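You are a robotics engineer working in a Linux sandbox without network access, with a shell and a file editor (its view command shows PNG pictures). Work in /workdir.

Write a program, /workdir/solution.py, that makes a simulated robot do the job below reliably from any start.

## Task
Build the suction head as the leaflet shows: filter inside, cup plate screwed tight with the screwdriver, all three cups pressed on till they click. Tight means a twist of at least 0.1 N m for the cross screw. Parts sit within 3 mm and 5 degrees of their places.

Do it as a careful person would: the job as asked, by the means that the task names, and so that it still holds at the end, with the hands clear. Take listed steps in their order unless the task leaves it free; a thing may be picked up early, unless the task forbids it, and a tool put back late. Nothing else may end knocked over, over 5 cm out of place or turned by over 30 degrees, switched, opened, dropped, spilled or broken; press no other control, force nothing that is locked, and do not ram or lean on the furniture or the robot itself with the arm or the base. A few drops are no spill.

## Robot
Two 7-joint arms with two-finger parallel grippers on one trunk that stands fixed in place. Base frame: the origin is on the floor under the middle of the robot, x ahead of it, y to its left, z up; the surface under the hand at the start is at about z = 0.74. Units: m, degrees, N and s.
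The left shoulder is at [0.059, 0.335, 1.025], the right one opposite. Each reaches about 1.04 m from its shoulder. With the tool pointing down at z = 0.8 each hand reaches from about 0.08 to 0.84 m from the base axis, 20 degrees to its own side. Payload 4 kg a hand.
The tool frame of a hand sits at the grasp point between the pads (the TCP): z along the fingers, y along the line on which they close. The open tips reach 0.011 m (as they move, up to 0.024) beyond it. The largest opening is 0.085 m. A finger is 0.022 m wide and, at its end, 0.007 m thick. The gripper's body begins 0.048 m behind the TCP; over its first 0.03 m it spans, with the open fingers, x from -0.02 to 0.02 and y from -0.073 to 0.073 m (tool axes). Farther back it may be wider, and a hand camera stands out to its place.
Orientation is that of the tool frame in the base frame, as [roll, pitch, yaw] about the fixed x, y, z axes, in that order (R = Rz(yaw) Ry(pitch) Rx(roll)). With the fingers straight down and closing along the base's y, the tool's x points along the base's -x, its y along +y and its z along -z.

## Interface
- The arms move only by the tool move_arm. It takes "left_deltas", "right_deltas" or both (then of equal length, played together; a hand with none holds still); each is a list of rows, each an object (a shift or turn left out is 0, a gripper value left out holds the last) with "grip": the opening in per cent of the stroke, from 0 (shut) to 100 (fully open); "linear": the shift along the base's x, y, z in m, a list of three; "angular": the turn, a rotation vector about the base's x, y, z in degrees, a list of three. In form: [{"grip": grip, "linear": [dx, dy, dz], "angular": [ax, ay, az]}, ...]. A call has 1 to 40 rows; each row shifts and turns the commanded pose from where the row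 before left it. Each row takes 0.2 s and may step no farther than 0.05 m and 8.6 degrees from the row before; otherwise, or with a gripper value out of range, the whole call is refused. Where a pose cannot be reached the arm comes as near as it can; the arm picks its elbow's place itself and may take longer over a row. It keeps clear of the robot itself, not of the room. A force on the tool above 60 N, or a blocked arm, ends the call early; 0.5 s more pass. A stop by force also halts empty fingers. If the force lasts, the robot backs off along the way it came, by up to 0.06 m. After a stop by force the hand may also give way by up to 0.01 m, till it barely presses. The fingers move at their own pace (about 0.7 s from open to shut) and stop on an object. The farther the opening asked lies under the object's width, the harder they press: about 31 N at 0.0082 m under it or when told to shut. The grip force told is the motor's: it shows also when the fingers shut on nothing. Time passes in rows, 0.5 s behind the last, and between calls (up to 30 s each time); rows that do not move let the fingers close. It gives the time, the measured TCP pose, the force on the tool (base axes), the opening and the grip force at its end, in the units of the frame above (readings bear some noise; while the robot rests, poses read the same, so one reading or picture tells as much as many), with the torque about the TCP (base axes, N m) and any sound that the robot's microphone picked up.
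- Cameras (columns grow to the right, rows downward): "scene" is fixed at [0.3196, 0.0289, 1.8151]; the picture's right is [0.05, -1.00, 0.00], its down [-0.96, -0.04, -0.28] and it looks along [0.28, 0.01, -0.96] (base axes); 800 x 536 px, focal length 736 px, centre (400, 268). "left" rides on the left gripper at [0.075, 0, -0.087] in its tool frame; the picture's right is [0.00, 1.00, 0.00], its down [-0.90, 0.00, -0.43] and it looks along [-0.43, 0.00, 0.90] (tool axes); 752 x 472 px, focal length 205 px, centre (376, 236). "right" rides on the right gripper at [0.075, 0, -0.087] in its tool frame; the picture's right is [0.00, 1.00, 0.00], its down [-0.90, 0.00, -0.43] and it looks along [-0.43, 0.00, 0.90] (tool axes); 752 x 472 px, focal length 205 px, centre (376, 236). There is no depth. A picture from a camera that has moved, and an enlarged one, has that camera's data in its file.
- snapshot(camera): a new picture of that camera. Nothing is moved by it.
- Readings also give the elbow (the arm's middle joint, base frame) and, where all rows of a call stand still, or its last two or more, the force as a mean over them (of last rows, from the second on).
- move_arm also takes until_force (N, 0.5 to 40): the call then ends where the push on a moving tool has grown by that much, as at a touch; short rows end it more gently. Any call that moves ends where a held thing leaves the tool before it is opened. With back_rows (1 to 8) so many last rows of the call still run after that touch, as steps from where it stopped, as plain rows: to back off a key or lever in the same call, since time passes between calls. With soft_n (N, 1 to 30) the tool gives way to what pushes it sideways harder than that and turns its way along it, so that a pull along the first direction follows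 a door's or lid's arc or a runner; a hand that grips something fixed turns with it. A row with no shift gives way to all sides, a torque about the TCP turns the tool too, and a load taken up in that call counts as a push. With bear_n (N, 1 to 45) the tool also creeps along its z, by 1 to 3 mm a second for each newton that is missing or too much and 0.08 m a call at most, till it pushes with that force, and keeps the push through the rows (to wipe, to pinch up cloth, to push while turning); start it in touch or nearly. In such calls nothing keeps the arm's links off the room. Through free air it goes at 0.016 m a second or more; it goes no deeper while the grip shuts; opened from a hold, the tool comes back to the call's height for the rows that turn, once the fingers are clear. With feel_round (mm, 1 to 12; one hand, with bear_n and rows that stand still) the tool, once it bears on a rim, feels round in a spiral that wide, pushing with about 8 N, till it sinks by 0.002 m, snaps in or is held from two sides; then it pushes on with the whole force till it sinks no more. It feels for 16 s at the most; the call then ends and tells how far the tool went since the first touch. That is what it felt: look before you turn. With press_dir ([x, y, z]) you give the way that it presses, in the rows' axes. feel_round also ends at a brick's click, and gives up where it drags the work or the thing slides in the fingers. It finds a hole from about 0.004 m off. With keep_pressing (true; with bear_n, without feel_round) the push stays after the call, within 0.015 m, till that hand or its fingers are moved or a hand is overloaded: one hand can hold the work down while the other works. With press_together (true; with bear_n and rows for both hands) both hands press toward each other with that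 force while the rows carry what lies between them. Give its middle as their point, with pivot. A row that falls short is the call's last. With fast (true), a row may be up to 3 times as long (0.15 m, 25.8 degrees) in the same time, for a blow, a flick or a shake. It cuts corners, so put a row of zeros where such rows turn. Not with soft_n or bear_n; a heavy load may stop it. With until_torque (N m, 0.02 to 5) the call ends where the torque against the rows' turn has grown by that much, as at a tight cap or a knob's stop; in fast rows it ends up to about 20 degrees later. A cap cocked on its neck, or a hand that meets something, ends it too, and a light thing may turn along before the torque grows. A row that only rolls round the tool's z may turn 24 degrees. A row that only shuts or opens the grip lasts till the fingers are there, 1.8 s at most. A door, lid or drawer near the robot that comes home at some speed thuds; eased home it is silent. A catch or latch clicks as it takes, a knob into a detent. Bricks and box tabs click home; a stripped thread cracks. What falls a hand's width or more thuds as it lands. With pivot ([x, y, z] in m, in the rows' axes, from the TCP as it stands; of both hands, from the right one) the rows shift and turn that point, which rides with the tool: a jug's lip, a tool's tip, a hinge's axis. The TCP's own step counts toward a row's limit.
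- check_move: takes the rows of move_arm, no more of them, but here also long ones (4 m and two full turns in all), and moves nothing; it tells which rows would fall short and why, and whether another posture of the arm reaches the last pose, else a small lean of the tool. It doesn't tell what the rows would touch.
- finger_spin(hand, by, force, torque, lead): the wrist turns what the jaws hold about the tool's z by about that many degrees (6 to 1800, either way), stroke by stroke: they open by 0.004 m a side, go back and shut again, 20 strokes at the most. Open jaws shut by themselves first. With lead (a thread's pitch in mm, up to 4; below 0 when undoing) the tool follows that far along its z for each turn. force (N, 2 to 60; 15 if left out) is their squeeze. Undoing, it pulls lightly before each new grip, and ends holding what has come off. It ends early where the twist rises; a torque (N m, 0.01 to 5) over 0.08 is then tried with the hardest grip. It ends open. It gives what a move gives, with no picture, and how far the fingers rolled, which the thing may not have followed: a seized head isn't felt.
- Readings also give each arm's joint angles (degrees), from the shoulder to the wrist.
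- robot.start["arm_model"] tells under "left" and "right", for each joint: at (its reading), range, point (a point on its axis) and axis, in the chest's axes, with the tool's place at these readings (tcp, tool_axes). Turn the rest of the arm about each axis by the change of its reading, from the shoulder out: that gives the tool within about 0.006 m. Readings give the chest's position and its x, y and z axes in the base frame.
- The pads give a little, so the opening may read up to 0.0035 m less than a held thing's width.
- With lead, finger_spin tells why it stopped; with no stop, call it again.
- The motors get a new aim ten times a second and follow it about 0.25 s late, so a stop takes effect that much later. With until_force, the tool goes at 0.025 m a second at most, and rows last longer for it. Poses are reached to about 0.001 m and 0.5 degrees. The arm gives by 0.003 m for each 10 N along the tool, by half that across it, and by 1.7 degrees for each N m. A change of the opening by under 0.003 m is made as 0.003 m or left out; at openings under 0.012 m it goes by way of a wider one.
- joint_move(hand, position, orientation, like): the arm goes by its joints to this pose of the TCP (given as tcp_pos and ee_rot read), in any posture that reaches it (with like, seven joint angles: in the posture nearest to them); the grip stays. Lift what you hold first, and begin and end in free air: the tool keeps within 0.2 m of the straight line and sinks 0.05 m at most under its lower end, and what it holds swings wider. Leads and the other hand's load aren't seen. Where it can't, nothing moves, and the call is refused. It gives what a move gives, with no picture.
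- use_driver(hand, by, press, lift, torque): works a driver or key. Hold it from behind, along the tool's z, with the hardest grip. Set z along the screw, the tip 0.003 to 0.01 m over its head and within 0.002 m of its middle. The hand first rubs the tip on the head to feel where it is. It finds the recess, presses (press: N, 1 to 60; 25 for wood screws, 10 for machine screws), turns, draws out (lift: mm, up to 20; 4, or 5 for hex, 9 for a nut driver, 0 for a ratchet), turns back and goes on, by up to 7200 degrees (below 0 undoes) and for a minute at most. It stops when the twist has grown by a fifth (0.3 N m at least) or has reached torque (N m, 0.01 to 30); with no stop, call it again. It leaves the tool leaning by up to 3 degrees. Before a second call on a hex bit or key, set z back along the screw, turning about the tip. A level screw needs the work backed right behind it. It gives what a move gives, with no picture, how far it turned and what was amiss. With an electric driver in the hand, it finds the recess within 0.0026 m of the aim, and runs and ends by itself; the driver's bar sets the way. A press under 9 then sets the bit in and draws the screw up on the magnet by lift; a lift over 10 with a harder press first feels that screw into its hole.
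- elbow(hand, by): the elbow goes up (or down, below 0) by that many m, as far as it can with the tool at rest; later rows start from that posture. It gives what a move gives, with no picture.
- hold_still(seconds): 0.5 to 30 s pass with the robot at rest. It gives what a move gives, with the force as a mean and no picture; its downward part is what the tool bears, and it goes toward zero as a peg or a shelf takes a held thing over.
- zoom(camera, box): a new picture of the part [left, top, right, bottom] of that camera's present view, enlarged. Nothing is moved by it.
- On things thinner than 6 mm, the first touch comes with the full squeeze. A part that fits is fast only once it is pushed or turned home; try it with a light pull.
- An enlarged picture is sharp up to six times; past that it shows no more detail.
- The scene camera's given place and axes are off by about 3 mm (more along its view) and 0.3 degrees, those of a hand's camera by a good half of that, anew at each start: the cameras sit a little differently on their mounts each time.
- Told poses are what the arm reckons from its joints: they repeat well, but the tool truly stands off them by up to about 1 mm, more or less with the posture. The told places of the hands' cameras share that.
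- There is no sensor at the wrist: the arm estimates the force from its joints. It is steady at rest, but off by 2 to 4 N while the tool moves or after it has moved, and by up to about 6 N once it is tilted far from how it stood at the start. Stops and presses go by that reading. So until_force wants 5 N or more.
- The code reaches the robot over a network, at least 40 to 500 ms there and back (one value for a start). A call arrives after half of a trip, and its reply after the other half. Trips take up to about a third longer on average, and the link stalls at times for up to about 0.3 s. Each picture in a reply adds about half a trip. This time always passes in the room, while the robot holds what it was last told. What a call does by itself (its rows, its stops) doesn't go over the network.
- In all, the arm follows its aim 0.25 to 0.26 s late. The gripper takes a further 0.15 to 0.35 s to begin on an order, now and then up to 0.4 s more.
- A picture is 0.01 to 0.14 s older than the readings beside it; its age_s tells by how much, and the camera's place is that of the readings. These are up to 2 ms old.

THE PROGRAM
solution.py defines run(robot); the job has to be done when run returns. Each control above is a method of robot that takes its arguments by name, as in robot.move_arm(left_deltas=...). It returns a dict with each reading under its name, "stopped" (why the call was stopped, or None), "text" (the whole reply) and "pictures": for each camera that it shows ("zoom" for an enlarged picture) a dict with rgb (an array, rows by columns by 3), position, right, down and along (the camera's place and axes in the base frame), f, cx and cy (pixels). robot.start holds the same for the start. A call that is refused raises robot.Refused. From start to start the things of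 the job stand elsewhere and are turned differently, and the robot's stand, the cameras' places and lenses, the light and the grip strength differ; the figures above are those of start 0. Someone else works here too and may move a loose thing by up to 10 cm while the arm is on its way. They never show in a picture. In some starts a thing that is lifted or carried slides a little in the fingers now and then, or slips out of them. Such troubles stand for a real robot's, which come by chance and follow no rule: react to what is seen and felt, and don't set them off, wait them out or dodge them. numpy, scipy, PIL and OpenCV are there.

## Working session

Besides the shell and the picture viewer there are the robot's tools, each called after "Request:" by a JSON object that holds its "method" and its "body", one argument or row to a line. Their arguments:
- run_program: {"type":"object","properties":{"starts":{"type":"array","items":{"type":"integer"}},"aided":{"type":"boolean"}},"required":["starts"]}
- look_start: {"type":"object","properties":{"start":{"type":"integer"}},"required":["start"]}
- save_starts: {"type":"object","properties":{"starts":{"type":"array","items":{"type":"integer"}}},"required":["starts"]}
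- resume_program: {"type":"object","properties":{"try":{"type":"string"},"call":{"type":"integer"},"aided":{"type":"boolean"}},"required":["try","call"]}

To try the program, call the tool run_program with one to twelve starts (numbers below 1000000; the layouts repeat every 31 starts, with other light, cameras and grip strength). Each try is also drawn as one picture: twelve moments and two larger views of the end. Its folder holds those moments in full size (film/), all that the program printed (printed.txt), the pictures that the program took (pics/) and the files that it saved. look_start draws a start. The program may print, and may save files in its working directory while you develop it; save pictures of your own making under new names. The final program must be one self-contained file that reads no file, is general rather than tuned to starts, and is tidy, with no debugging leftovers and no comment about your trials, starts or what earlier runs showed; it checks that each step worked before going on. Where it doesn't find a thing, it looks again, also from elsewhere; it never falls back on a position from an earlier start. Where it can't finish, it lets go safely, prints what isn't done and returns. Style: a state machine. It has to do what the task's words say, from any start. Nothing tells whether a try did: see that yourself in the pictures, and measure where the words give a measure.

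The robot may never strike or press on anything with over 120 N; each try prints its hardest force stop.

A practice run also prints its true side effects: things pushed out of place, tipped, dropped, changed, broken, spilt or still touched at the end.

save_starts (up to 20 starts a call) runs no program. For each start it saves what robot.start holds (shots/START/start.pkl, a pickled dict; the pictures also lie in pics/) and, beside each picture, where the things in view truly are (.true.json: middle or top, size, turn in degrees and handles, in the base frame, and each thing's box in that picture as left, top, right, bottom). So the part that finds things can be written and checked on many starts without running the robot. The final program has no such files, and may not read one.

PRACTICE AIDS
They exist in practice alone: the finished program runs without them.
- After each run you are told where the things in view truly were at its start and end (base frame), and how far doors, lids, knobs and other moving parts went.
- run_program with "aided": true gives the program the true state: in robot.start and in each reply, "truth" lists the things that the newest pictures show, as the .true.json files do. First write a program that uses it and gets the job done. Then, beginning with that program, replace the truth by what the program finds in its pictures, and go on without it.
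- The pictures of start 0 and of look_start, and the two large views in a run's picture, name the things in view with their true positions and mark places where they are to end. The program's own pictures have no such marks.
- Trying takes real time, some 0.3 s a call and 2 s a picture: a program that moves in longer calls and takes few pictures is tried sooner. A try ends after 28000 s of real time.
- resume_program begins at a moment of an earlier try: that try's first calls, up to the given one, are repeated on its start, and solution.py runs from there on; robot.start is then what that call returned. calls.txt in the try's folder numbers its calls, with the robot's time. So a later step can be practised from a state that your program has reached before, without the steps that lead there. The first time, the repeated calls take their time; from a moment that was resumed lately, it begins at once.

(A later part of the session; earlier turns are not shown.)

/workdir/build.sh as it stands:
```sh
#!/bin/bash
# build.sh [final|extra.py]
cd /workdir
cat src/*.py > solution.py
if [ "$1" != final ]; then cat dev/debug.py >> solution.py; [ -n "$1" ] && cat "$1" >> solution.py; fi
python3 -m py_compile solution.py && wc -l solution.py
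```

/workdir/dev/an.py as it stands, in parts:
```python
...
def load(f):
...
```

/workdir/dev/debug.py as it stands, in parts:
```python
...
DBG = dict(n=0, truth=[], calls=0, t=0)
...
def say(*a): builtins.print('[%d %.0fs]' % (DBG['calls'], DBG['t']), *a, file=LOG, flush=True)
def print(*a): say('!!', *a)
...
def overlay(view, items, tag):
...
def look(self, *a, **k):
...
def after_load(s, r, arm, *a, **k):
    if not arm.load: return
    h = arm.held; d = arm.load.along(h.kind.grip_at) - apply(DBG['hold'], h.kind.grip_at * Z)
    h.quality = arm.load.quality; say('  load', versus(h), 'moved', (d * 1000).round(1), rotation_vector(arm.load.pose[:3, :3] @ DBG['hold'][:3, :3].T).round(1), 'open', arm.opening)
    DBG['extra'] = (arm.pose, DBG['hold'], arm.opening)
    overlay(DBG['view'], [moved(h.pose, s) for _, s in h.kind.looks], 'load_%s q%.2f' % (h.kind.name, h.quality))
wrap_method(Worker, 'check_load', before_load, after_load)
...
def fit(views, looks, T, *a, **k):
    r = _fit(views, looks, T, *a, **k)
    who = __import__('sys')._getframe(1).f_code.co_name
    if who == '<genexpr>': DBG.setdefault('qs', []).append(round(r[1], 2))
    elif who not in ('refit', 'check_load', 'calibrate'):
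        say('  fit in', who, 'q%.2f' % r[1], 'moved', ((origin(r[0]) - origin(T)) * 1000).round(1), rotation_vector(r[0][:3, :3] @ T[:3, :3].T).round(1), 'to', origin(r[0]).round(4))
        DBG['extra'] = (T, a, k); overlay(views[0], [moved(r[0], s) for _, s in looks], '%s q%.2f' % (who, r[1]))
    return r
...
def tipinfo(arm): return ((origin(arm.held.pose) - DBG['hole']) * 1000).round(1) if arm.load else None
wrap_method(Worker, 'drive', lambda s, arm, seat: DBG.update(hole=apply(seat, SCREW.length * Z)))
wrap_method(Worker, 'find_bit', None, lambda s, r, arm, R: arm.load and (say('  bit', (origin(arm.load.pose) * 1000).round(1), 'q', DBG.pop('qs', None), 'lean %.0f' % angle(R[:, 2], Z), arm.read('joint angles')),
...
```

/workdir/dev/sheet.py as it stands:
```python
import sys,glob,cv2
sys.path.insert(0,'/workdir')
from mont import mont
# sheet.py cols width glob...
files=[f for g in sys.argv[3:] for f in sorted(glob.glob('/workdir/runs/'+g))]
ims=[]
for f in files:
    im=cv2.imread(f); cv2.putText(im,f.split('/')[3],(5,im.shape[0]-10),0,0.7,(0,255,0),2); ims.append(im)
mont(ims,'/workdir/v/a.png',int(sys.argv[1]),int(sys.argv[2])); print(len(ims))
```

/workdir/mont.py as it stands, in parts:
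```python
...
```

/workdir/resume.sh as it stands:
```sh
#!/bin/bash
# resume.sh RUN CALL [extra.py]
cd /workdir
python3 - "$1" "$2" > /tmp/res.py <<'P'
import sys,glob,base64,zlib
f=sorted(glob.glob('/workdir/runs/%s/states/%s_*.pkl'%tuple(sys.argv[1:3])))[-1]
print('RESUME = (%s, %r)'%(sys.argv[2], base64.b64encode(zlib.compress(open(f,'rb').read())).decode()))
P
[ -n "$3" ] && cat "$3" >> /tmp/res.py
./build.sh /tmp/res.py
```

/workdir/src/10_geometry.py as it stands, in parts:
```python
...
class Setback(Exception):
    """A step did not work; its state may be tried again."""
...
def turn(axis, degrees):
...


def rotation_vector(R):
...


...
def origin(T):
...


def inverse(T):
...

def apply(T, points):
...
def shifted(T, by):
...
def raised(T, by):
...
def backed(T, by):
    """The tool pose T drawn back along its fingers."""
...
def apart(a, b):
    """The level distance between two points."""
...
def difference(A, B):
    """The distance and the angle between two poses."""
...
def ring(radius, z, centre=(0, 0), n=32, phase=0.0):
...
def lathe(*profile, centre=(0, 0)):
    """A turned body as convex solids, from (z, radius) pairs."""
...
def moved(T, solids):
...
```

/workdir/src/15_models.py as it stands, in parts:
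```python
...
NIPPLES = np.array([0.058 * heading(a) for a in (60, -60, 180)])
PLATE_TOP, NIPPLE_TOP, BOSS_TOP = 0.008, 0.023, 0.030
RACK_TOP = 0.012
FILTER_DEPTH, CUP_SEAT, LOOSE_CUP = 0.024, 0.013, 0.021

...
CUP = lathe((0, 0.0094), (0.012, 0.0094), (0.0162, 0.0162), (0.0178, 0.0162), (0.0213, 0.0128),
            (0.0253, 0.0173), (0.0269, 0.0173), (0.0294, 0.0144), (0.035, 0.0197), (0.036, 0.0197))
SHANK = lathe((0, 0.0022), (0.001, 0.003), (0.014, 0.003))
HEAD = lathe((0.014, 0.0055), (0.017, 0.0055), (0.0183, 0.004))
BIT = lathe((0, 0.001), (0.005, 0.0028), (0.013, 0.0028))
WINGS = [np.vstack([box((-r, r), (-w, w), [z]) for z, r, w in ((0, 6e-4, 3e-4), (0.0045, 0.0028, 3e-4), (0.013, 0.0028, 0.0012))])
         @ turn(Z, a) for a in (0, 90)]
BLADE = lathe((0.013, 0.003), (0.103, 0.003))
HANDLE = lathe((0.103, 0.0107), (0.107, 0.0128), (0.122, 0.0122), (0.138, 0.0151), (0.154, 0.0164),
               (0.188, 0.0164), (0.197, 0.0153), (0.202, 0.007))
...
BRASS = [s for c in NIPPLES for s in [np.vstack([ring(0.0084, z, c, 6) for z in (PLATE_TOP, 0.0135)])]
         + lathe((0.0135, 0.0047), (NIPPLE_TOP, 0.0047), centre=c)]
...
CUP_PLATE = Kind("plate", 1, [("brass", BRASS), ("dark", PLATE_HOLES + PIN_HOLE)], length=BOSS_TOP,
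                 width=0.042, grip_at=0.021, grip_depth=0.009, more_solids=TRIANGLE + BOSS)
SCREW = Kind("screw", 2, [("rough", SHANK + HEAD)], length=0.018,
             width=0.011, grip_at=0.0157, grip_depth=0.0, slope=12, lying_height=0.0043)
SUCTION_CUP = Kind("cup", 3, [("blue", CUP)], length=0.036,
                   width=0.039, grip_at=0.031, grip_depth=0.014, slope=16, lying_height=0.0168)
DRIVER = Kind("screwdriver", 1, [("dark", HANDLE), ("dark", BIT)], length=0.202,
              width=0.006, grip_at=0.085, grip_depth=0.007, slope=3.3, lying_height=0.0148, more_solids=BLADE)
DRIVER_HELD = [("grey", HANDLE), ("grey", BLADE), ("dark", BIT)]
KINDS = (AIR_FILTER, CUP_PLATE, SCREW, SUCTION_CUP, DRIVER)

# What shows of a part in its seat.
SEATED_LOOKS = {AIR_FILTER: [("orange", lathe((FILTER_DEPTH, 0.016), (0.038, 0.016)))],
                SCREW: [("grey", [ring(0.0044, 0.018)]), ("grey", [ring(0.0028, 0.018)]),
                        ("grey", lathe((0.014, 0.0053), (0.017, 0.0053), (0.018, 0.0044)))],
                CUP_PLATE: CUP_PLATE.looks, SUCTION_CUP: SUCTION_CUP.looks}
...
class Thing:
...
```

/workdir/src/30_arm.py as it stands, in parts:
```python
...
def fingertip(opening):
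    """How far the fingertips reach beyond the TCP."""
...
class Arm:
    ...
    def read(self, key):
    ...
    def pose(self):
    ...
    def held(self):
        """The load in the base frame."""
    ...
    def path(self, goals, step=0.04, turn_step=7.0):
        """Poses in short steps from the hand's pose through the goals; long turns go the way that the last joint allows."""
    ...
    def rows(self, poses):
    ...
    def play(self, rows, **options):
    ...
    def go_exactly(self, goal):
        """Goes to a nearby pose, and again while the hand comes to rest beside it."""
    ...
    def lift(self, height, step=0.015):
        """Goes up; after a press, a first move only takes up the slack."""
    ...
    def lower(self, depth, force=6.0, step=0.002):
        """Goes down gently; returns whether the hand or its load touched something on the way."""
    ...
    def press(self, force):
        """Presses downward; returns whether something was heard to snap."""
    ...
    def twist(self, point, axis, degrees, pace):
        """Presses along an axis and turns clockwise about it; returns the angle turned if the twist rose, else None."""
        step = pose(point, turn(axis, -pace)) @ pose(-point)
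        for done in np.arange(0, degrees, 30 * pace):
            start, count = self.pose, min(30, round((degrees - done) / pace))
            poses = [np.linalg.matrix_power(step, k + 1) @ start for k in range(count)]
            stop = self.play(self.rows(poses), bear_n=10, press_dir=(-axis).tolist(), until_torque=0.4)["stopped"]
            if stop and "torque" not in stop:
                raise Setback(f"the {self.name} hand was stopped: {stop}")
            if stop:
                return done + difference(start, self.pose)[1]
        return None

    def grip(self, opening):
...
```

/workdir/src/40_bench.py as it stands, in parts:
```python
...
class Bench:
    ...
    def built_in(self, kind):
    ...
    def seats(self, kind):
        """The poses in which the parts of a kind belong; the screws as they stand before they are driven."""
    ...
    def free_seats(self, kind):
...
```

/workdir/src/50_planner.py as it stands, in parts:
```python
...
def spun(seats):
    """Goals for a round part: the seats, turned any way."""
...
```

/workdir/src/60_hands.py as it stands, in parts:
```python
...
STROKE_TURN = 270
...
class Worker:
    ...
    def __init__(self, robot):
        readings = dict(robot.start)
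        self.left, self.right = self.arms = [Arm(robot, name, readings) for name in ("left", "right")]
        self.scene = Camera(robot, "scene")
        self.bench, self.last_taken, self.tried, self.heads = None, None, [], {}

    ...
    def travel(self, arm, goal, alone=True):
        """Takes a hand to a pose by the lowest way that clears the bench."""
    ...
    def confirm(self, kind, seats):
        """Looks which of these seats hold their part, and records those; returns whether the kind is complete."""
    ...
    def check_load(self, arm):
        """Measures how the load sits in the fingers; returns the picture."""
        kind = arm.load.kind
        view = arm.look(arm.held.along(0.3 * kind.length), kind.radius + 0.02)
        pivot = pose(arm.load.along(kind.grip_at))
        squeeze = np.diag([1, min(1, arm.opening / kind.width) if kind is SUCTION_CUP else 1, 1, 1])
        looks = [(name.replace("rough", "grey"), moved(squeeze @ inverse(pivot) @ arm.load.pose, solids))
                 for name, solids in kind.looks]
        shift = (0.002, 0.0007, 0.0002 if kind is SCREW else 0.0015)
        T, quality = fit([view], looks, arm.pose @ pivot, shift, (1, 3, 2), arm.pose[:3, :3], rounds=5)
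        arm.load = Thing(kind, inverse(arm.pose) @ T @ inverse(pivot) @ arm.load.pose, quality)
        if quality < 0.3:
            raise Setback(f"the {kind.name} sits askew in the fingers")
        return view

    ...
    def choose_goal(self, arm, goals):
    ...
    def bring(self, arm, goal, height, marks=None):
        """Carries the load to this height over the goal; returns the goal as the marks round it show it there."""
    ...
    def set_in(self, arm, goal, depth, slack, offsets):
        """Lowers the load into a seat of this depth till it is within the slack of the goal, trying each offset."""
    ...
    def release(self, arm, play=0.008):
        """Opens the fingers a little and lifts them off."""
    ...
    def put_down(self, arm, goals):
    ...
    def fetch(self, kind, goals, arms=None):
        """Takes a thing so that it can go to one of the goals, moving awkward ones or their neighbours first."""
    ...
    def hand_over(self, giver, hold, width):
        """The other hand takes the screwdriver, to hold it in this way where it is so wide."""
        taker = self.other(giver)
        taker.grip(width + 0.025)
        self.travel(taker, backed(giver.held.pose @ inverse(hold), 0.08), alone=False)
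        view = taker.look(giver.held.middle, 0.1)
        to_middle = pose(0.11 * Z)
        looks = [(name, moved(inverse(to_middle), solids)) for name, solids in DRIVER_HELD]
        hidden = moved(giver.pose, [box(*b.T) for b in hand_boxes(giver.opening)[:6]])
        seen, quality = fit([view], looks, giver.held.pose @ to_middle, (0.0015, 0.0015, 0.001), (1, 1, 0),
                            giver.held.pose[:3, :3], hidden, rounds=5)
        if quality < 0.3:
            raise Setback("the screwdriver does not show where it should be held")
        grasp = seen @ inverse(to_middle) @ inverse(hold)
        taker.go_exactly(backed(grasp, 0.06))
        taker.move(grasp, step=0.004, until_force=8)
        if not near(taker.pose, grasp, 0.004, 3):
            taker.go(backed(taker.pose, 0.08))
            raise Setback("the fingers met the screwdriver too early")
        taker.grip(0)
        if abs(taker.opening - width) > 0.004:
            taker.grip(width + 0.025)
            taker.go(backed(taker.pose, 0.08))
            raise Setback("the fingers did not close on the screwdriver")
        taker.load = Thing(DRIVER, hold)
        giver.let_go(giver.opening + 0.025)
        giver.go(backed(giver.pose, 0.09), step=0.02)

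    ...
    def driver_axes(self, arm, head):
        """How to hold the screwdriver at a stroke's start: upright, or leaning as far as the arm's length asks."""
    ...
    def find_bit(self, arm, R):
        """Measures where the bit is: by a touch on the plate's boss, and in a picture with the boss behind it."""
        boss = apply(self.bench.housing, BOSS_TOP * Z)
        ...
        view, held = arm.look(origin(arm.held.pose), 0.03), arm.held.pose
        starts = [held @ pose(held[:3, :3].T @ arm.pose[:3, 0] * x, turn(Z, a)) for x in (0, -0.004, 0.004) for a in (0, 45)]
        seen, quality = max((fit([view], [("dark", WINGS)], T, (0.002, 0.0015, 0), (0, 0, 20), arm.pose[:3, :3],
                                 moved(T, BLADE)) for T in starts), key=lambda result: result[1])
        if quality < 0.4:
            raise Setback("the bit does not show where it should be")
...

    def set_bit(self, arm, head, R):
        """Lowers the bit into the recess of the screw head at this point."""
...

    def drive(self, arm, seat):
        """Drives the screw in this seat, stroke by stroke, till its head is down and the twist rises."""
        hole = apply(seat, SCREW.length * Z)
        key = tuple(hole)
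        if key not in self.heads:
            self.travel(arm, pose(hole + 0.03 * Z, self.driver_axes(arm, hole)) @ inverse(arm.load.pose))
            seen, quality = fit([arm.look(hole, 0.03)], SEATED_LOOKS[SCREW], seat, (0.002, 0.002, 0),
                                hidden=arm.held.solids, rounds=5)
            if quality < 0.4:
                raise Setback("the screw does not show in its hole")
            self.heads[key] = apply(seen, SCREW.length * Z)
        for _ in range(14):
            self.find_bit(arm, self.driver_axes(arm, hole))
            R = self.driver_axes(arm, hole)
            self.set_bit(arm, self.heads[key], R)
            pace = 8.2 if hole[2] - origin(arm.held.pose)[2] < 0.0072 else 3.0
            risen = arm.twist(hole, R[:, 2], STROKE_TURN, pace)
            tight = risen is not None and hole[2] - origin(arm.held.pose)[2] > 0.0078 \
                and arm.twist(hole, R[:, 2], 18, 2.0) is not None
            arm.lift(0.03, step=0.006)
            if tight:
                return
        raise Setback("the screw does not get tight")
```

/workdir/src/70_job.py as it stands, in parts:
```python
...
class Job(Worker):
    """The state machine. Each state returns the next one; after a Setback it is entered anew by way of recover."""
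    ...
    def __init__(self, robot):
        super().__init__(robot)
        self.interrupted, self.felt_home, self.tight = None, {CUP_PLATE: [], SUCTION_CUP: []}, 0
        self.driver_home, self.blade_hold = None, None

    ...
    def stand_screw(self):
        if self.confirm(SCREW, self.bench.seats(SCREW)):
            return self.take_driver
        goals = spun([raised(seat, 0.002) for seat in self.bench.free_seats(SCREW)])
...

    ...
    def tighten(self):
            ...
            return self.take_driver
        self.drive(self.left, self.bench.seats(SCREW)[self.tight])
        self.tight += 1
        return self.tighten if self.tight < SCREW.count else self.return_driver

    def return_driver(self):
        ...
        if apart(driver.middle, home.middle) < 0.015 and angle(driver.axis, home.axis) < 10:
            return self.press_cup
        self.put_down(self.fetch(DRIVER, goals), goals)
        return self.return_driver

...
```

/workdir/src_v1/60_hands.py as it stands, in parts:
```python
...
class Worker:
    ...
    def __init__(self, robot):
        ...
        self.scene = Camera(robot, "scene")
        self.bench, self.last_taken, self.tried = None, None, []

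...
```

View /workdir/v/a.png

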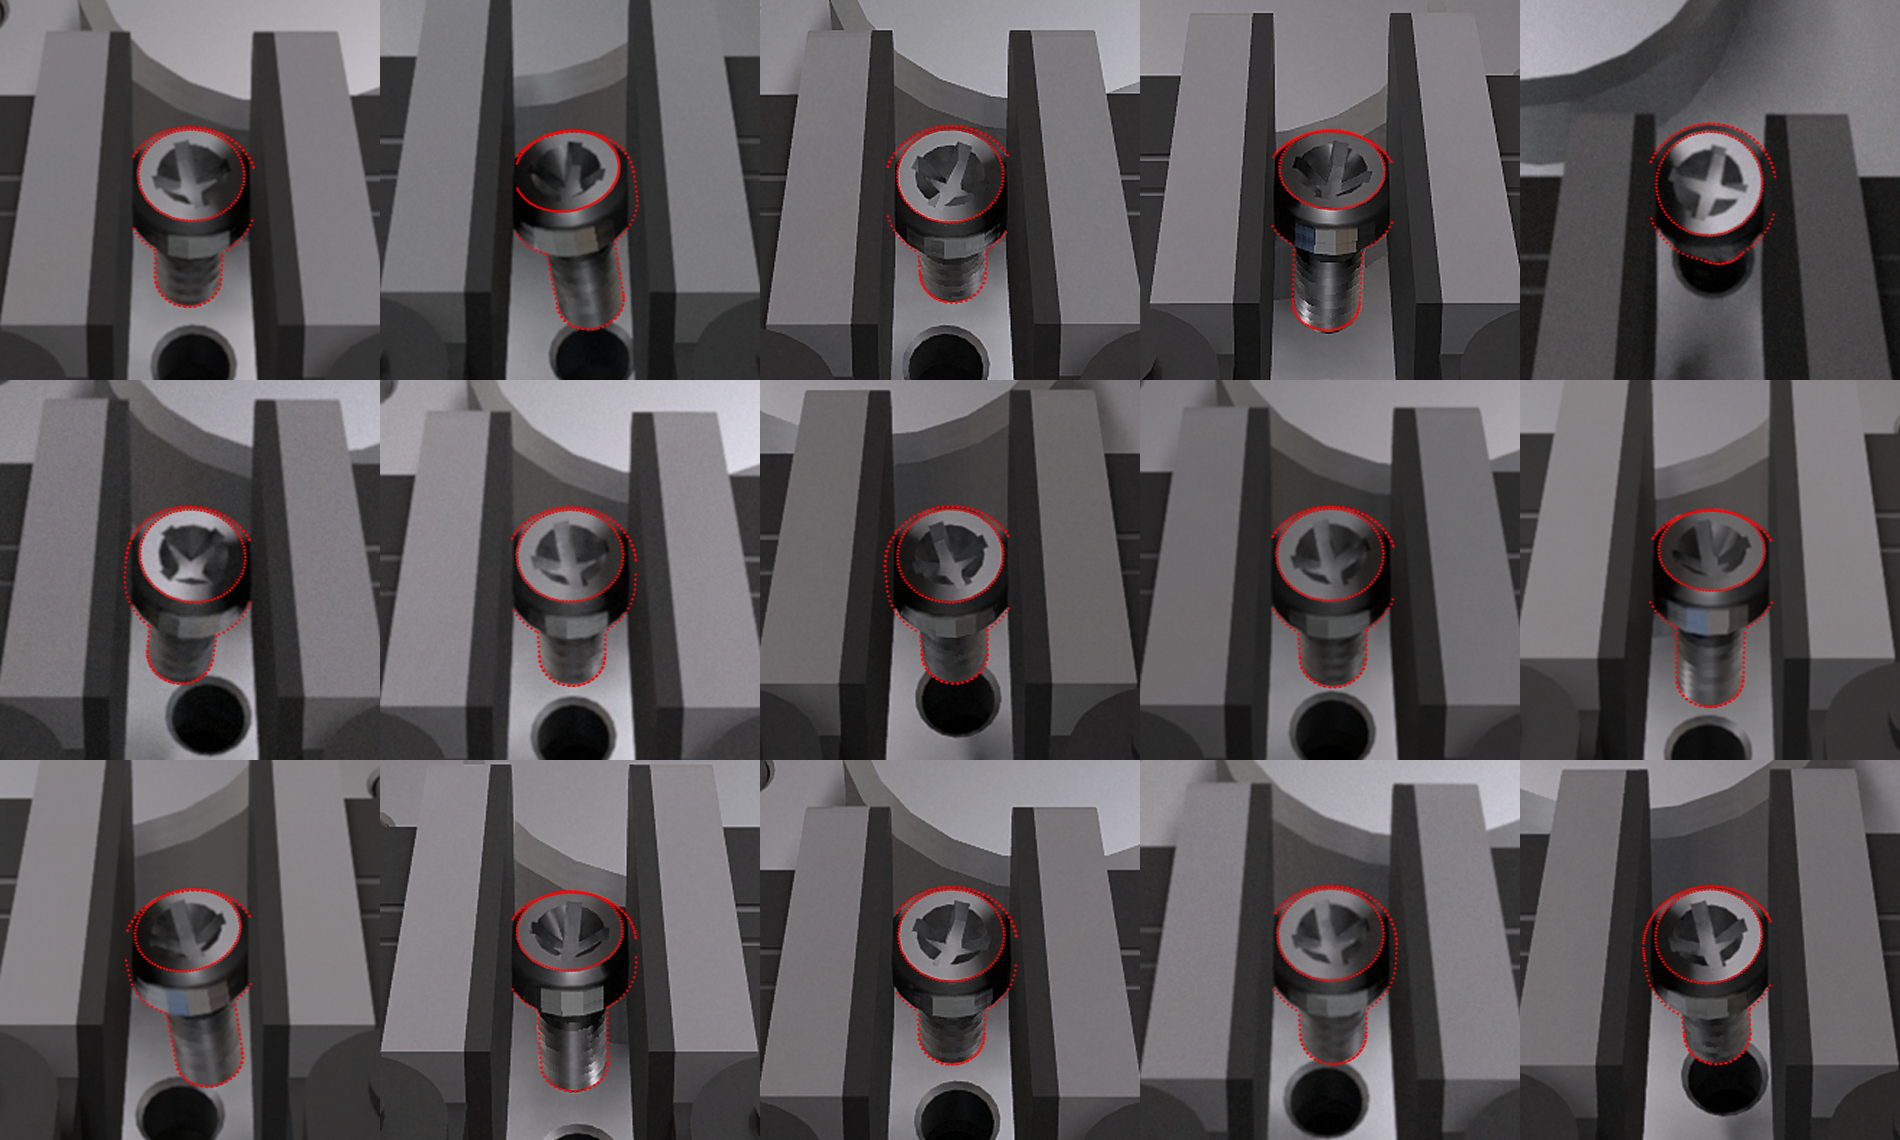

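```bash
cd /workdir && cat > dev/ed.py <<'E'
def sub(f,a,b):
    import glob
    f=glob.glob('/workdir/src/%s*'%f)[0] if f[0].isdigit() else f
    s=open(f).read(); assert s.count(a)==1,(f,s.count(a),a); open(f,'w').write(s.replace(a,b))
E
python3 - <<'E'
exec(open('/workdir/dev/ed.py').read())
sub('15','''DRIVER_HELD = [("grey", HANDLE), ("grey", BLADE), ("dark", BIT)]
''','')
sub('15','''# What shows of a part in its seat.
''','''# What shows of a thing in the fingers, where that is not its usual look, and of a part in its seat.
HELD_LOOKS = {SCREW: [("grey", SHANK + HEAD), ("grey", [ring(0.0044, 0.0183)])],
              DRIVER: [("grey", HANDLE), ("grey", BLADE), ("dark", BIT)]}
''')
sub('15','FILTER_DEPTH, CUP_SEAT, LOOSE_CUP = 0.024, 0.013, 0.021','FILTER_DEPTH, SCREW_TRAVEL, CUP_SEAT, LOOSE_CUP = 0.024, 0.006, 0.013, 0.021')
sub('60','for name, solids in DRIVER_HELD]','for name, solids in HELD_LOOKS[DRIVER]]')
sub('60','''        looks = [(name.replace("rough", "grey"), moved(squeeze @ inverse(pivot) @ arm.load.pose, solids))
                 for name, solids in kind.looks]
        shift = (0.002, 0.0007, 0.0002 if kind is SCREW else 0.0015)
        T, quality = fit([view], looks, arm.pose @ pivot, shift, (1, 3, 2), arm.pose[:3, :3], rounds=5)''',
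'''        looks = [(name, moved(squeeze @ inverse(pivot) @ arm.load.pose, solids))
                 for name, solids in HELD_LOOKS.get(kind, kind.looks)]
        shift = (0.0015, 0.0007, 0.0002) if kind is SCREW else (0.002, 0.0007, 0.0015)
        T, quality = fit([view], looks, arm.pose @ pivot, shift, (1, 3, 2.5), arm.pose[:3, :3], rounds=5)''')
sub('60','''        starts = [held @ pose(held[:3, :3].T @ arm.pose[:3, 0] * x, turn(Z, a)) for x in (0, -0.004, 0.004) for a in (0, 45)]
        seen, quality = max((fit([view], [("dark", WINGS)], T, (0.002, 0.0015, 0), (0, 0, 20), arm.pose[:3, :3],
                                 moved(T, BLADE)) for T in starts), key=lambda result: result[1])
        if quality < 0.4:''','''        seen, quality = held, 0.0
        for slide, spin in itertools.product((0, -0.004, 0.004, -0.008, 0.008, -0.012, 0.012), (0, 45)):
            T = shifted(held, slide * arm.pose[:3, 0]) @ pose(rotation=turn(Z, spin))
            if quality < 0.65:
                result = fit([view], [("dark", WINGS)], T, (0.002, 0.0015, 0), (0, 0, 20), arm.pose[:3, :3], moved(T, BLADE))
                seen, quality = max(result, (seen, quality), key=lambda pair: pair[1])
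        if quality < 0.4:''')
sub('60','''        """Drives the screw in this seat, stroke by stroke, till its head is down and the twist rises."""
        hole = apply(seat, SCREW.length * Z)
        key = tuple(hole)
        if key not in self.heads:
            self.travel(arm, pose(hole + 0.03 * Z, self.driver_axes(arm, hole)) @ inverse(arm.load.pose))
            seen, quality = fit([arm.look(hole, 0.03)], SEATED_LOOKS[SCREW], seat, (0.002, 0.002, 0),
                                hidden=arm.held.solids, rounds=5)
            if quality < 0.4:
                raise Setback("the screw does not show in its hole")
            self.heads[key] = apply(seen, SCREW.length * Z)
        for _ in range(14):
            self.find_bit(arm, self.driver_axes(arm, hole))
            R = self.driver_axes(arm, hole)
            self.set_bit(arm, self.heads[key], R)
            pace = 8.2 if hole[2] - origin(arm.held.pose)[2] < 0.0072 else 3.0
            risen = arm.twist(hole, R[:, 2], STROKE_TURN, pace)
            tight = risen is not None and hole[2] - origin(arm.held.pose)[2] > 0.0078 \\
                and arm.twist(hole, R[:, 2], 18, 2.0) is not None
            arm.lift(0.03, step=0.006)
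            if tight:
                return
        raise Setback("the screw does not get tight")''',
'''        """Drives the screw whose head stood at this point, stroke by stroke, till it is down and the twist rises."""
        def left_to_go():
            return origin(arm.held.pose)[2] - (head[2] - RECESS - SCREW_TRAVEL)

        least = SCREW_TRAVEL
        for _ in range(14):
            self.find_bit(arm, self.driver_axes(arm, head))
            R = self.driver_axes(arm, head)
            self.set_bit(arm, head, R)
            risen = arm.twist(head, R[:, 2], STROKE_TURN, 8.2 if min(least, left_to_go()) > 0.0016 else 3.0)
            least = min(least, left_to_go())
            tight = risen and left_to_go() < 0.0012 and arm.twist(head, R[:, 2], 24, 2.0)
            arm.lift(0.03, step=0.006)
            if tight:
                return
        raise Setback("the screw does not get tight")''')
sub('60','''    def drive(self, arm, seat):''','''    def find_head(self, arm, seat):
        """The top of the screw that stands in this seat, as the driving hand sees it, or None."""
        top = apply(seat, SCREW.length * Z)
        self.find_bit(arm, self.driver_axes(arm, top))
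        self.travel(arm, pose(top + 0.035 * Z, self.driver_axes(arm, top)) @ inverse(arm.load.pose))
        seen, quality = fit([arm.look(top, 0.03)], SEATED_LOOKS[SCREW], seat, (0.002, 0.002, 0),
                            hidden=arm.held.solids, rounds=5)
        return apply(seen, SCREW.length * Z) if quality > 0.48 else None

    def drive(self, arm, head):''')
sub('15','RACK_TOP = 0.012','RACK_TOP, RECESS = 0.012, 0.003')
sub('60','self.bench, self.last_taken, self.tried, self.heads = None, None, [], {}','self.bench, self.last_taken, self.tried = None, None, []')
sub('30','''        """Presses along an axis and turns clockwise about it; returns the angle turned if the twist rose, else None."""
        step = pose(point, turn(axis, -pace)) @ pose(-point)
        for done in np.arange(0, degrees, 30 * pace):
            start, count = self.pose, min(30, round((degrees - done) / pace))
            poses = [np.linalg.matrix_power(step, k + 1) @ start for k in range(count)]''','''        """Presses along an axis and turns clockwise about it; returns whether the twist rose and stopped it."""
        step = pose(point, turn(axis, -pace)) @ pose(-point)
        for done in np.arange(0, degrees, 30 * pace):
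            count = min(30, round((degrees - done) / pace))
            poses = [np.linalg.matrix_power(step, k + 1) @ self.pose for k in range(count)]''')
sub('30','''                return done + difference(start, self.pose)[1]
        return None''','''                return True
        return False''')
sub('70','''        self.interrupted, self.felt_home, self.tight = None, {CUP_PLATE: [], SUCTION_CUP: []}, 0
''','''        self.interrupted, self.felt_home = None, {CUP_PLATE: [], SUCTION_CUP: []}
        self.head, self.tight = None, 0
''')
sub('70','''        if self.confirm(SCREW, self.bench.seats(SCREW)):
''','''        seats = [raised(seat, -SCREW_TRAVEL * (i < self.tight)) for i, seat in enumerate(self.bench.seats(SCREW))]
        if self.confirm(SCREW, seats):
''')
sub('70','''        self.drive(self.left, self.bench.seats(SCREW)[self.tight])
        self.tight += 1
''','''        if self.head is None:
            self.head = self.find_head(self.left, self.bench.seats(SCREW)[self.tight])
        if self.head is None:
            return self.return_driver
        self.drive(self.left, self.head)
        self.head, self.tight = None, self.tight + 1
''')
sub('70','''            return self.press_cup
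        self.put_down(self.fetch(DRIVER''','''            return self.press_cup if self.tight == SCREW.count else self.stand_screw
        self.put_down(self.fetch(DRIVER''')
sub('dev/debug.py',"lambda s, arm, seat: DBG.update(hole=apply(seat, SCREW.length * Z)))","lambda s, arm, head: DBG.update(hole=head))")
sub('dev/debug.py',"if who == '<genexpr>'","if who == 'find_bit'")
sub('dev/debug.py',"[moved(h.pose, s) for _, s in h.kind.looks], 'load_","[moved(h.pose, s) for _, s in HELD_LOOKS.get(h.kind, h.kind.looks)], 'load_")
E
cat > dev/x_top.py <<'E'
def press_cup(self):
    if self.confirm(SUCTION_CUP, self.felt_home[SUCTION_CUP]): return None
    goals = spun(self.bench.free_seats(SUCTION_CUP))
    arm = self.fetch(SUCTION_CUP, goals)
    seat = self.choose_goal(arm, goals)
    nipple = moved(pose(-NIPPLES[0] - CUP_SEAT * Z), BRASS[1:2]) + lathe((-0.005, 0.0078), (0.0005, 0.0078))
    self.set_in(arm, self.bring(arm, seat, 0.032, [("brass", nipple)]), 0.01, 0.012, [np.zeros(3)])
    R = arm.pose[:3, :3]
    if len(self.felt_home[SUCTION_CUP]) == 1: arm.press(10)
    self.release(arm, 0.012)
    v = arm.look(origin(seat) + 0.02 * Z, 0.04); overlay(v, [moved(raised(seat, 0.008), CUP)], 'loose'); say([u for u in DBG['truth'] if 'cup' in u['name']])
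    arm.grip(0)
    top = backed(pose(apply(seat, (CUP_SEAT * 0 + 0.036 + 0.008) * Z), R), fingertip(0))
    arm.go_exactly(raised(top, 0.005)); say(arm.lower(0.02), origin(arm.pose) - origin(top), arm.read('wrist_force'))
    v = arm.look(origin(seat) + 0.02 * Z, 0.04); overlay(v, [], 'touch')
    for f in (14, 20, 27, 34):
        r = arm.press(f); say(origin(arm.pose) - origin(top))
        if r: break
    v = arm.look(origin(seat) + 0.02 * Z, 0.04); overlay(v, [], 'pressed'); say([u for u in DBG['truth'] if 'cup' in u['name']])
    self.bench.mounted.append(Thing(SUCTION_CUP, seat))
    self.felt_home[SUCTION_CUP] = [cup.pose for cup in self.bench.built_in(SUCTION_CUP)]
    arm.lift(0.05)
    return self.press_cup
Job.press_cup = press_cup
E
ls runs/025_start3/states | tail; ./resume.sh 025_start3 754 dev/x_top.py
```

```text
476_tighten.pkl
596_tighten.pkl
726_return_driver.pkl
754_press_cup.pkl
790_press_cup.pkl
830_press_cup.pkl
869_press_cup.pkl
89_insert_filter.pkl
92_clear_round_housing.pkl
93_seat_plate.pkl
1789 solution.py
```

Request:
{"method": "resume_program", "body": {
  "try": "025_start3",
  "call": 754,
  "aided": true
}}

```text
start 3: the program ran to its end; ended at 1652 s after 164 calls; force stops 0; side effects: none; picture: runs/026_start3/film.png
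truly, at the start (base frame, m): air filter middle [0.772, 0.293, 0.759], turned 48.0 degrees; cup plate middle [0.627, 0.445, 0.755], turned 131.0 degrees; cross screw middle [0.758, -0.255, 0.744], turned -113.0 degrees; cross screw middle [0.674, 0.021, 0.744], turned 75.0 degrees; suction cup middle [0.655, -0.232, 0.758], turned -112.0 degrees; suction cup middle [0.498, 0.16, 0.758], turned -53.0 degrees; suction cup middle [0.772, -0.203, 0.758], turned 158.0 degrees; cross screwdriver middle [0.543, -0.02, 0.755], turned -102.0 degrees
truly, at the end (base frame, m): cup plate middle [0.635, 0.14, 0.83], turned -90.0 degrees; cross screw middle [0.65, 0.175, 0.818], turned 121.0 degrees; cross screw middle [0.65, 0.105, 0.818], turned -92.0 degrees; suction cup middle [0.591, 0.141, 0.846], turned 157.0 degrees; suction cup middle [0.679, 0.19, 0.846], turned -60.0 degrees; suction cup middle [0.678, 0.09, 0.846], turned 137.0 degrees
```

```bash
cd /workdir && cut -c1-330 runs/026_start3/log.txt | grep -v confirm; python3 dev/sheet.py 3 600 '026_start3/dbg/*loose.jpg' '026_start3/dbg/*touch.jpg' '026_start3/dbg/*pressed.jpg'
```

```text
[763 1427s]   see(hand) cup q0.71 at [0.4983 0.1598 0.758 ] tilt 0 | off [ 0.3 -0.2  0. ] tilt 0 yaw -53.0
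[763 1427s]  grasp cup left [0.4983 0.1598 0.7791] yaw 120 lean 0@-180 open 0.055 cost -2.3
[776 1447s]   closed 0.0257 off [ 0.5 -0.5  2.4] q [-12.5, 58.6, -59.5, 99.8, 59.6, 58.8, -10.4]
[781 1453s]   load cup q0.64 at [0.6791 0.191  0.8748] tilt 2 | off [ 0.1  0.  -1.2] tilt 1 yaw -58.0 moved [-0.5 -0.5  2.6] [-0.  -1.6 -0.7] open 0.0257
[781 1453s]   fit in bring q0.69 moved [0.1 0.  0. ] [0. 0. 0.] to [0.6798 0.19   0.828 ]
[781 1453s]  set_in [0.6796 0.1892 0.87  ] yaw 119 lean 2@127 q [-6.7, 63.5, -62.3, 51.4, 52.6, 87.2, 23.0]
[787 1463s]    poke True [ 0.  -0.1  4. ] [0.4, -1.9, -3.2]
[792 1469s] [{'name': 'cup plate', 'centre': [0.635, 0.14, 0.83], 'size': [0.143, 0.13, 0.03], 'yaw': -90.0, 'tilt': 0, 'foot_top_z': [0.815, 0.845]}, {'name': 'suction cup', 'centre': [0.655, -0.232, 0.758], 'size': [0.04, 0.038, 0.036], 'yaw': -112.0, 'tilt': 0, 'foot_top_z': [0.74, 0.776]}, {'name': 'suction cup', 'centre': [
[800 1481s] True [-0.0004  0.0007 -0.0071] [-1.7, -0.6, 2.4]
[803 1484s]    press 14 False [-3.5, 1.0, 13.7] None
[803 1484s] [-0.      0.0001 -0.0082]
[804 1486s]     ['heard: snap']
[804 1486s]    press 20 True [-6.8, 1.3, 18.2] None
[804 1486s] [-0.0009 -0.0004 -0.0131]
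[806 1488s] [{'name': 'cup plate', 'centre': [0.635, 0.14, 0.83], 'size': [0.143, 0.13, 0.03], 'yaw': -90.0, 'tilt': 0, 'foot_top_z': [0.815, 0.845]}, {'name': 'suction cup', 'centre': [0.655, -0.232, 0.758], 'size': [0.04, 0.038, 0.036], 'yaw': -112.0, 'tilt': 0, 'foot_top_z': [0.74, 0.776]}, {'name': 'suction cup', 'centre': [
[817 1504s]   see(hand) cup q0.70 at [ 0.656  -0.2312  0.758 ] tilt 0 | off [1.  0.8 0. ] tilt 0 yaw -112.0
[817 1504s]  grasp cup right [ 0.656  -0.2327  0.779 ] yaw -90 lean 10@-90 open 0.055 cost -1.3
[827 1520s]   closed 0.0264 off [ 0.4 -0.   1.8] q [-13.7, 61.1, -38.7, 69.9, 27.8, 57.3, 67.4]
[832 1529s]   load cup q0.65 at [0.594  0.1408 0.8783] tilt 1 | off [2.  0.8 0.3] tilt 1 yaw 157.0 moved [ 1.2 -0.6  0.1] [-0.8 -0.4 -0.4] open 0.0396
[832 1529s]   fit in bring q0.53 moved [1.5 1.  0. ] [0. 0. 0.] to [0.5937 0.1416 0.828 ]
[832 1529s]  set_in [0.5909 0.1409 0.8666] yaw 179 lean 11@-175 q [42.0, 59.1, -8.1, 38.1, 14.3, 76.5, -49.1]
[838 1539s]    poke True [ 0.5 -0.1  7.7] [1.3, 0.6, 1.1]
[839 1540s]    press 10 False [-1.4, -2.2, 9.6] [0.5947 0.1413 0.8341]
[844 1547s] [{'name': 'cup plate', 'centre': [0.635, 0.14, 0.83], 'size': [0.143, 0.13, 0.03], 'yaw': -90.0, 'tilt': 0, 'foot_top_z': [0.815, 0.845]}, {'name': 'suction cup', 'centre': [0.592, 0.141, 0.852], 'size': [0.04, 0.038, 0.036], 'yaw': 157.0, 'tilt': 2, 'foot_top_z': [0.833, 0.87]}, {'name': 'suction cup', 'centre': [0.
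[852 1559s] True [-0.0001  0.0002 -0.005 ] [0.3, -1.6, 0.4]
[855 1562s]    press 14 False [-4.2, -4.1, 13.2] None
[855 1562s] [-0.0011  0.0022 -0.0068]
[856 1564s]    press 20 False [-5.8, -3.6, 18.3] None
[856 1564s] [-0.0029  0.0034 -0.01  ]
[857 1566s]     ['heard: snap']
[857 1566s]    press 27 True [-8.3, -7.3, 26.9] None
[857 1566s] [-0.0015  0.0015 -0.0111]
[859 1567s] [{'name': 'cup plate', 'centre': [0.635, 0.14, 0.83], 'size': [0.143, 0.13, 0.03], 'yaw': -90.0, 'tilt': 0, 'foot_top_z': [0.815, 0.845]}, {'name': 'suction cup', 'centre': [0.591, 0.142, 0.846], 'size': [0.04, 0.038, 0.036], 'yaw': 157.0, 'tilt': 4, 'foot_top_z': [0.826, 0.866]}, {'name': 'suction cup', 'centre': [0
[870 1584s]   see(hand) cup q0.67 at [ 0.7732 -0.2018  0.758 ] tilt 0 | off [1.2 1.2 0. ] tilt 0 yaw 158.0
[870 1584s]  grasp cup right [ 0.7722 -0.2028  0.779 ] yaw -135 lean 10@-135 open 0.055 cost 0.1
[883 1604s]   closed 0.0251 off [-0.1  0.1  0.5] q [-0.9, 69.1, -27.3, 42.9, 21.4, 63.5, 28.8]
[888 1610s]   load cup q0.66 at [0.6788 0.0897 0.8809] tilt 1 | off [1.8 0.7 1.9] tilt 1 yaw 137.0 moved [ 2.2 -0.  -2.2] [-0.5 -0.8 -0.5] open 0.0376
[888 1610s]   fit in bring q0.59 moved [1.2 1.  0. ] [0. 0. 0.] to [0.6798 0.0906 0.828 ]
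[888 1610s]  set_in [0.6773 0.0891 0.8645] yaw -151 lean 11@-148 q [30.6, 64.9, -20.0, 27.0, 20.1, 79.7, -10.3]
[894 1620s]    poke True [0.2 0.  9.2] [-0.2, -0.5, 1.2]
[899 1626s] [{'name': 'cup plate', 'centre': [0.635, 0.14, 0.83], 'size': [0.143, 0.13, 0.03], 'yaw': -90.0, 'tilt': 0, 'foot_top_z': [0.815, 0.845]}, {'name': 'suction cup', 'centre': [0.591, 0.141, 0.846], 'size': [0.04, 0.038, 0.036], 'yaw': 157.0, 'tilt': 2, 'foot_top_z': [0.827, 0.865]}, {'name': 'suction cup', 'centre': [0
[907 1638s] True [-0.0006 -0.0004 -0.004 ] [-0.2, 0.5, 2.0]
[910 1641s]    press 14 False [-4.3, -1.3, 13.3] None
[910 1641s] [ 0.0004  0.     -0.0062]
[911 1643s]     ['heard: snap']
[911 1643s]    press 20 True [-4.1, -2.9, 16.7] None
[911 1643s] [ 0.0003  0.     -0.0109]
[913 1644s] [{'name': 'cup plate', 'centre': [0.635, 0.14, 0.83], 'size': [0.143, 0.13, 0.03], 'yaw': -90.0, 'tilt': 0, 'foot_top_z': [0.815, 0.845]}, {'name': 'suction cup', 'centre': [0.591, 0.141, 0.846], 'size': [0.04, 0.038, 0.036], 'yaw': 157.0, 'tilt': 2, 'foot_top_z': [0.828, 0.865]}, {'name': 'suction cup', 'centre': [0
[918 1652s] cpu 8
9
```

View /workdir/v/a.png

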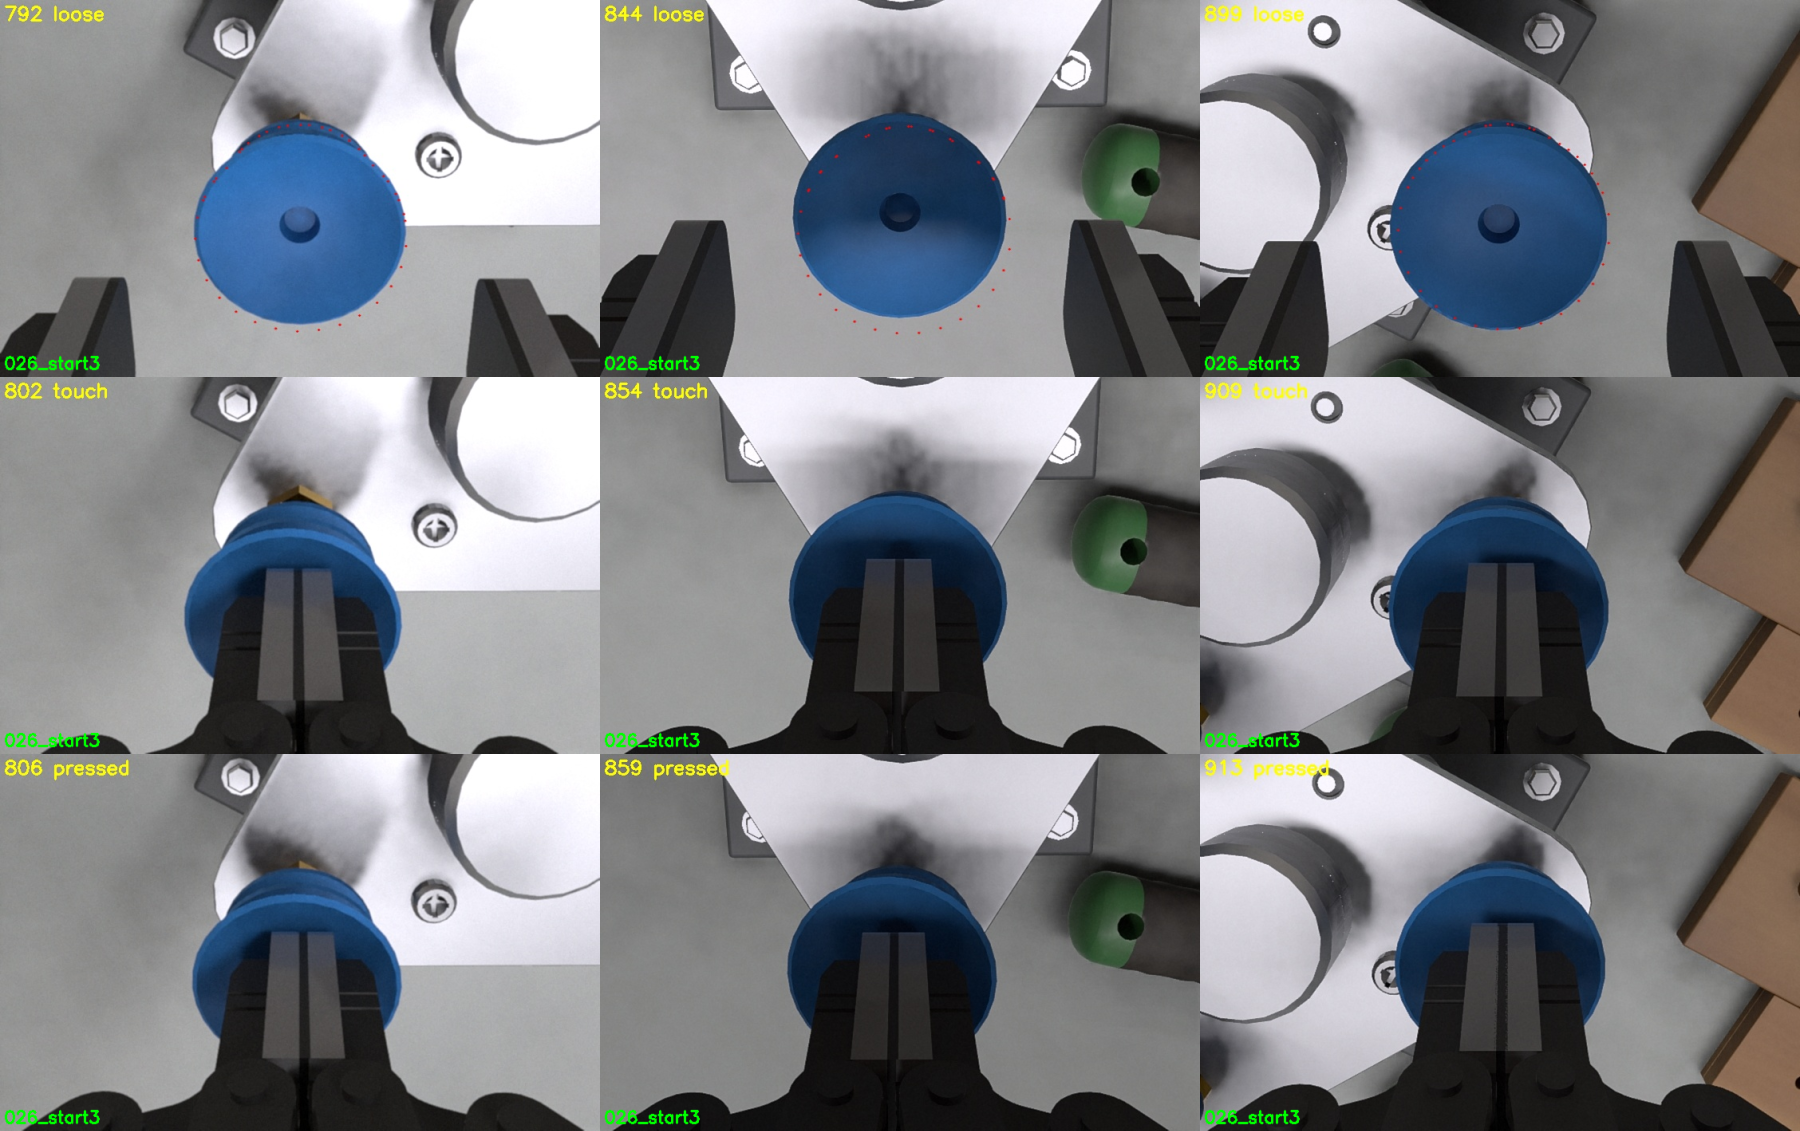

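```bash
cd /workdir && cat > dev/fin.py <<'E'
import sys,glob,pickle
for g in sys.argv[1:]:
  for r in sorted(glob.glob('/workdir/runs/'+g)):
    fs=sorted(glob.glob(r+'/dbg/*confirm.pkl'),key=lambda f:int(f.split('/')[-1].split('_')[0]))
    if not fs: continue
    d=pickle.load(open(fs[-1],'rb'))
    print(r.split('/')[-1],' '.join('%s%s/%s'%(u['name'].split()[-1][:5],[round(1000*c) for c in u['centre']],u['tilt']) for u in d['truth']))
E
python3 dev/fin.py '025*' '026*'
cat > dev/x_top.py <<'E'
def cups(self, tag):
    self.scene.look(origin(self.bench.housing), 0.1); say(tag, [(u['centre'], u['tilt']) for u in DBG['truth'] if 'suction' in u['name'] and u['centre'][2] > 0.8])
def press_cup(self):
    if self.confirm(SUCTION_CUP, self.felt_home[SUCTION_CUP]): return None
    goals = spun(self.bench.free_seats(SUCTION_CUP))
    arm = self.fetch(SUCTION_CUP, goals)
    seat = self.choose_goal(arm, goals)
    nipple = moved(pose(-NIPPLES[0] - CUP_SEAT * Z), BRASS[1:2]) + lathe((-0.005, 0.0078), (0.0005, 0.0078))
    self.set_in(arm, self.bring(arm, seat, 0.032, [("brass", nipple)]), 0.01, 0.012, [np.zeros(3)])
    T = arm.pose
    for d in (0.006, 0.009, 0.012, 0.015):
        r = arm.play(arm.rows(arm.path([raised(T, -d)], 0.002)) + [{}] * 2, until_force=30)
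        arm.look(origin(seat) + 0.02 * Z, 0.04)
        say(d, ((origin(arm.pose) - origin(T)) * 1000).round(1), rotation_vector(arm.pose[:3, :3] @ T[:3, :3].T).round(1), arm.read('wrist_force'), [(u['centre'], u['tilt']) for u in DBG['truth'] if 'suction' in u['name'] and apart(u['centre'], origin(seat)) < 0.01])
        if 'snap' in r['text']: break
    self.release(arm, 0.012)
    self.bench.mounted.append(Thing(SUCTION_CUP, seat))
    self.felt_home[SUCTION_CUP] = [cup.pose for cup in self.bench.built_in(SUCTION_CUP)]
    return self.press_cup
Job.press_cup = press_cup
E
./resume.sh 025_start3 754 dev/x_top.py
```

```text
025_start0 plate[585, 90, 830]/0 screw[688, -22, 744]/78 screw[600, 125, 824]/0 cup[644, -278, 758]/0 cup[727, 158, 758]/0 cup[705, -194, 758]/0
025_start10 filte[650, 40, 810]/0 plate[635, 41, 830]/0 screw[650, 5, 818]/0 screw[650, 75, 818]/0 cup[679, 91, 846]/2 cup[592, 41, 846]/1 cup[679, -10, 846]/0
025_start3 filte[650, 140, 810]/0 plate[635, 140, 830]/0 screw[650, 175, 818]/0 screw[650, 105, 818]/0 cup[593, 141, 847]/5 cup[679, 190, 846]/0 cup[679, 90, 846]/2
026_start3 plate[635, 140, 830]/0 screw[650, 175, 818]/0 screw[650, 105, 818]/0 cup[591, 141, 846]/2 cup[679, 190, 846]/1 cup[678, 90, 846]/0
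1785 solution.py
```

Request:
{"method": "resume_program", "body": {
  "try": "025_start3",
  "call": 754,
  "aided": true
}}

```text
start 3: the program ran to its end; ended at 1620 s after 141 calls; force stops 0; side effects: none; picture: runs/027_start3/film.png
truly, at the start (base frame, m): air filter middle [0.772, 0.293, 0.759], turned 48.0 degrees; cup plate middle [0.627, 0.445, 0.755], turned 131.0 degrees; cross screw middle [0.758, -0.255, 0.744], turned -113.0 degrees; cross screw middle [0.674, 0.021, 0.744], turned 75.0 degrees; suction cup middle [0.655, -0.232, 0.758], turned -112.0 degrees; suction cup middle [0.498, 0.16, 0.758], turned -53.0 degrees; suction cup middle [0.772, -0.203, 0.758], turned 158.0 degrees; cross screwdriver middle [0.543, -0.02, 0.755], turned -102.0 degrees
truly, at the end (base frame, m): cup plate middle [0.635, 0.14, 0.83], turned -90.0 degrees; cross screw middle [0.65, 0.175, 0.818], turned 121.0 degrees; cross screw middle [0.65, 0.105, 0.818], turned -92.0 degrees; suction cup middle [0.592, 0.141, 0.846], turned 171.0 degrees; suction cup middle [0.679, 0.19, 0.846], turned -60.0 degrees; suction cup middle [0.679, 0.09, 0.846], turned 138.0 degrees
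```

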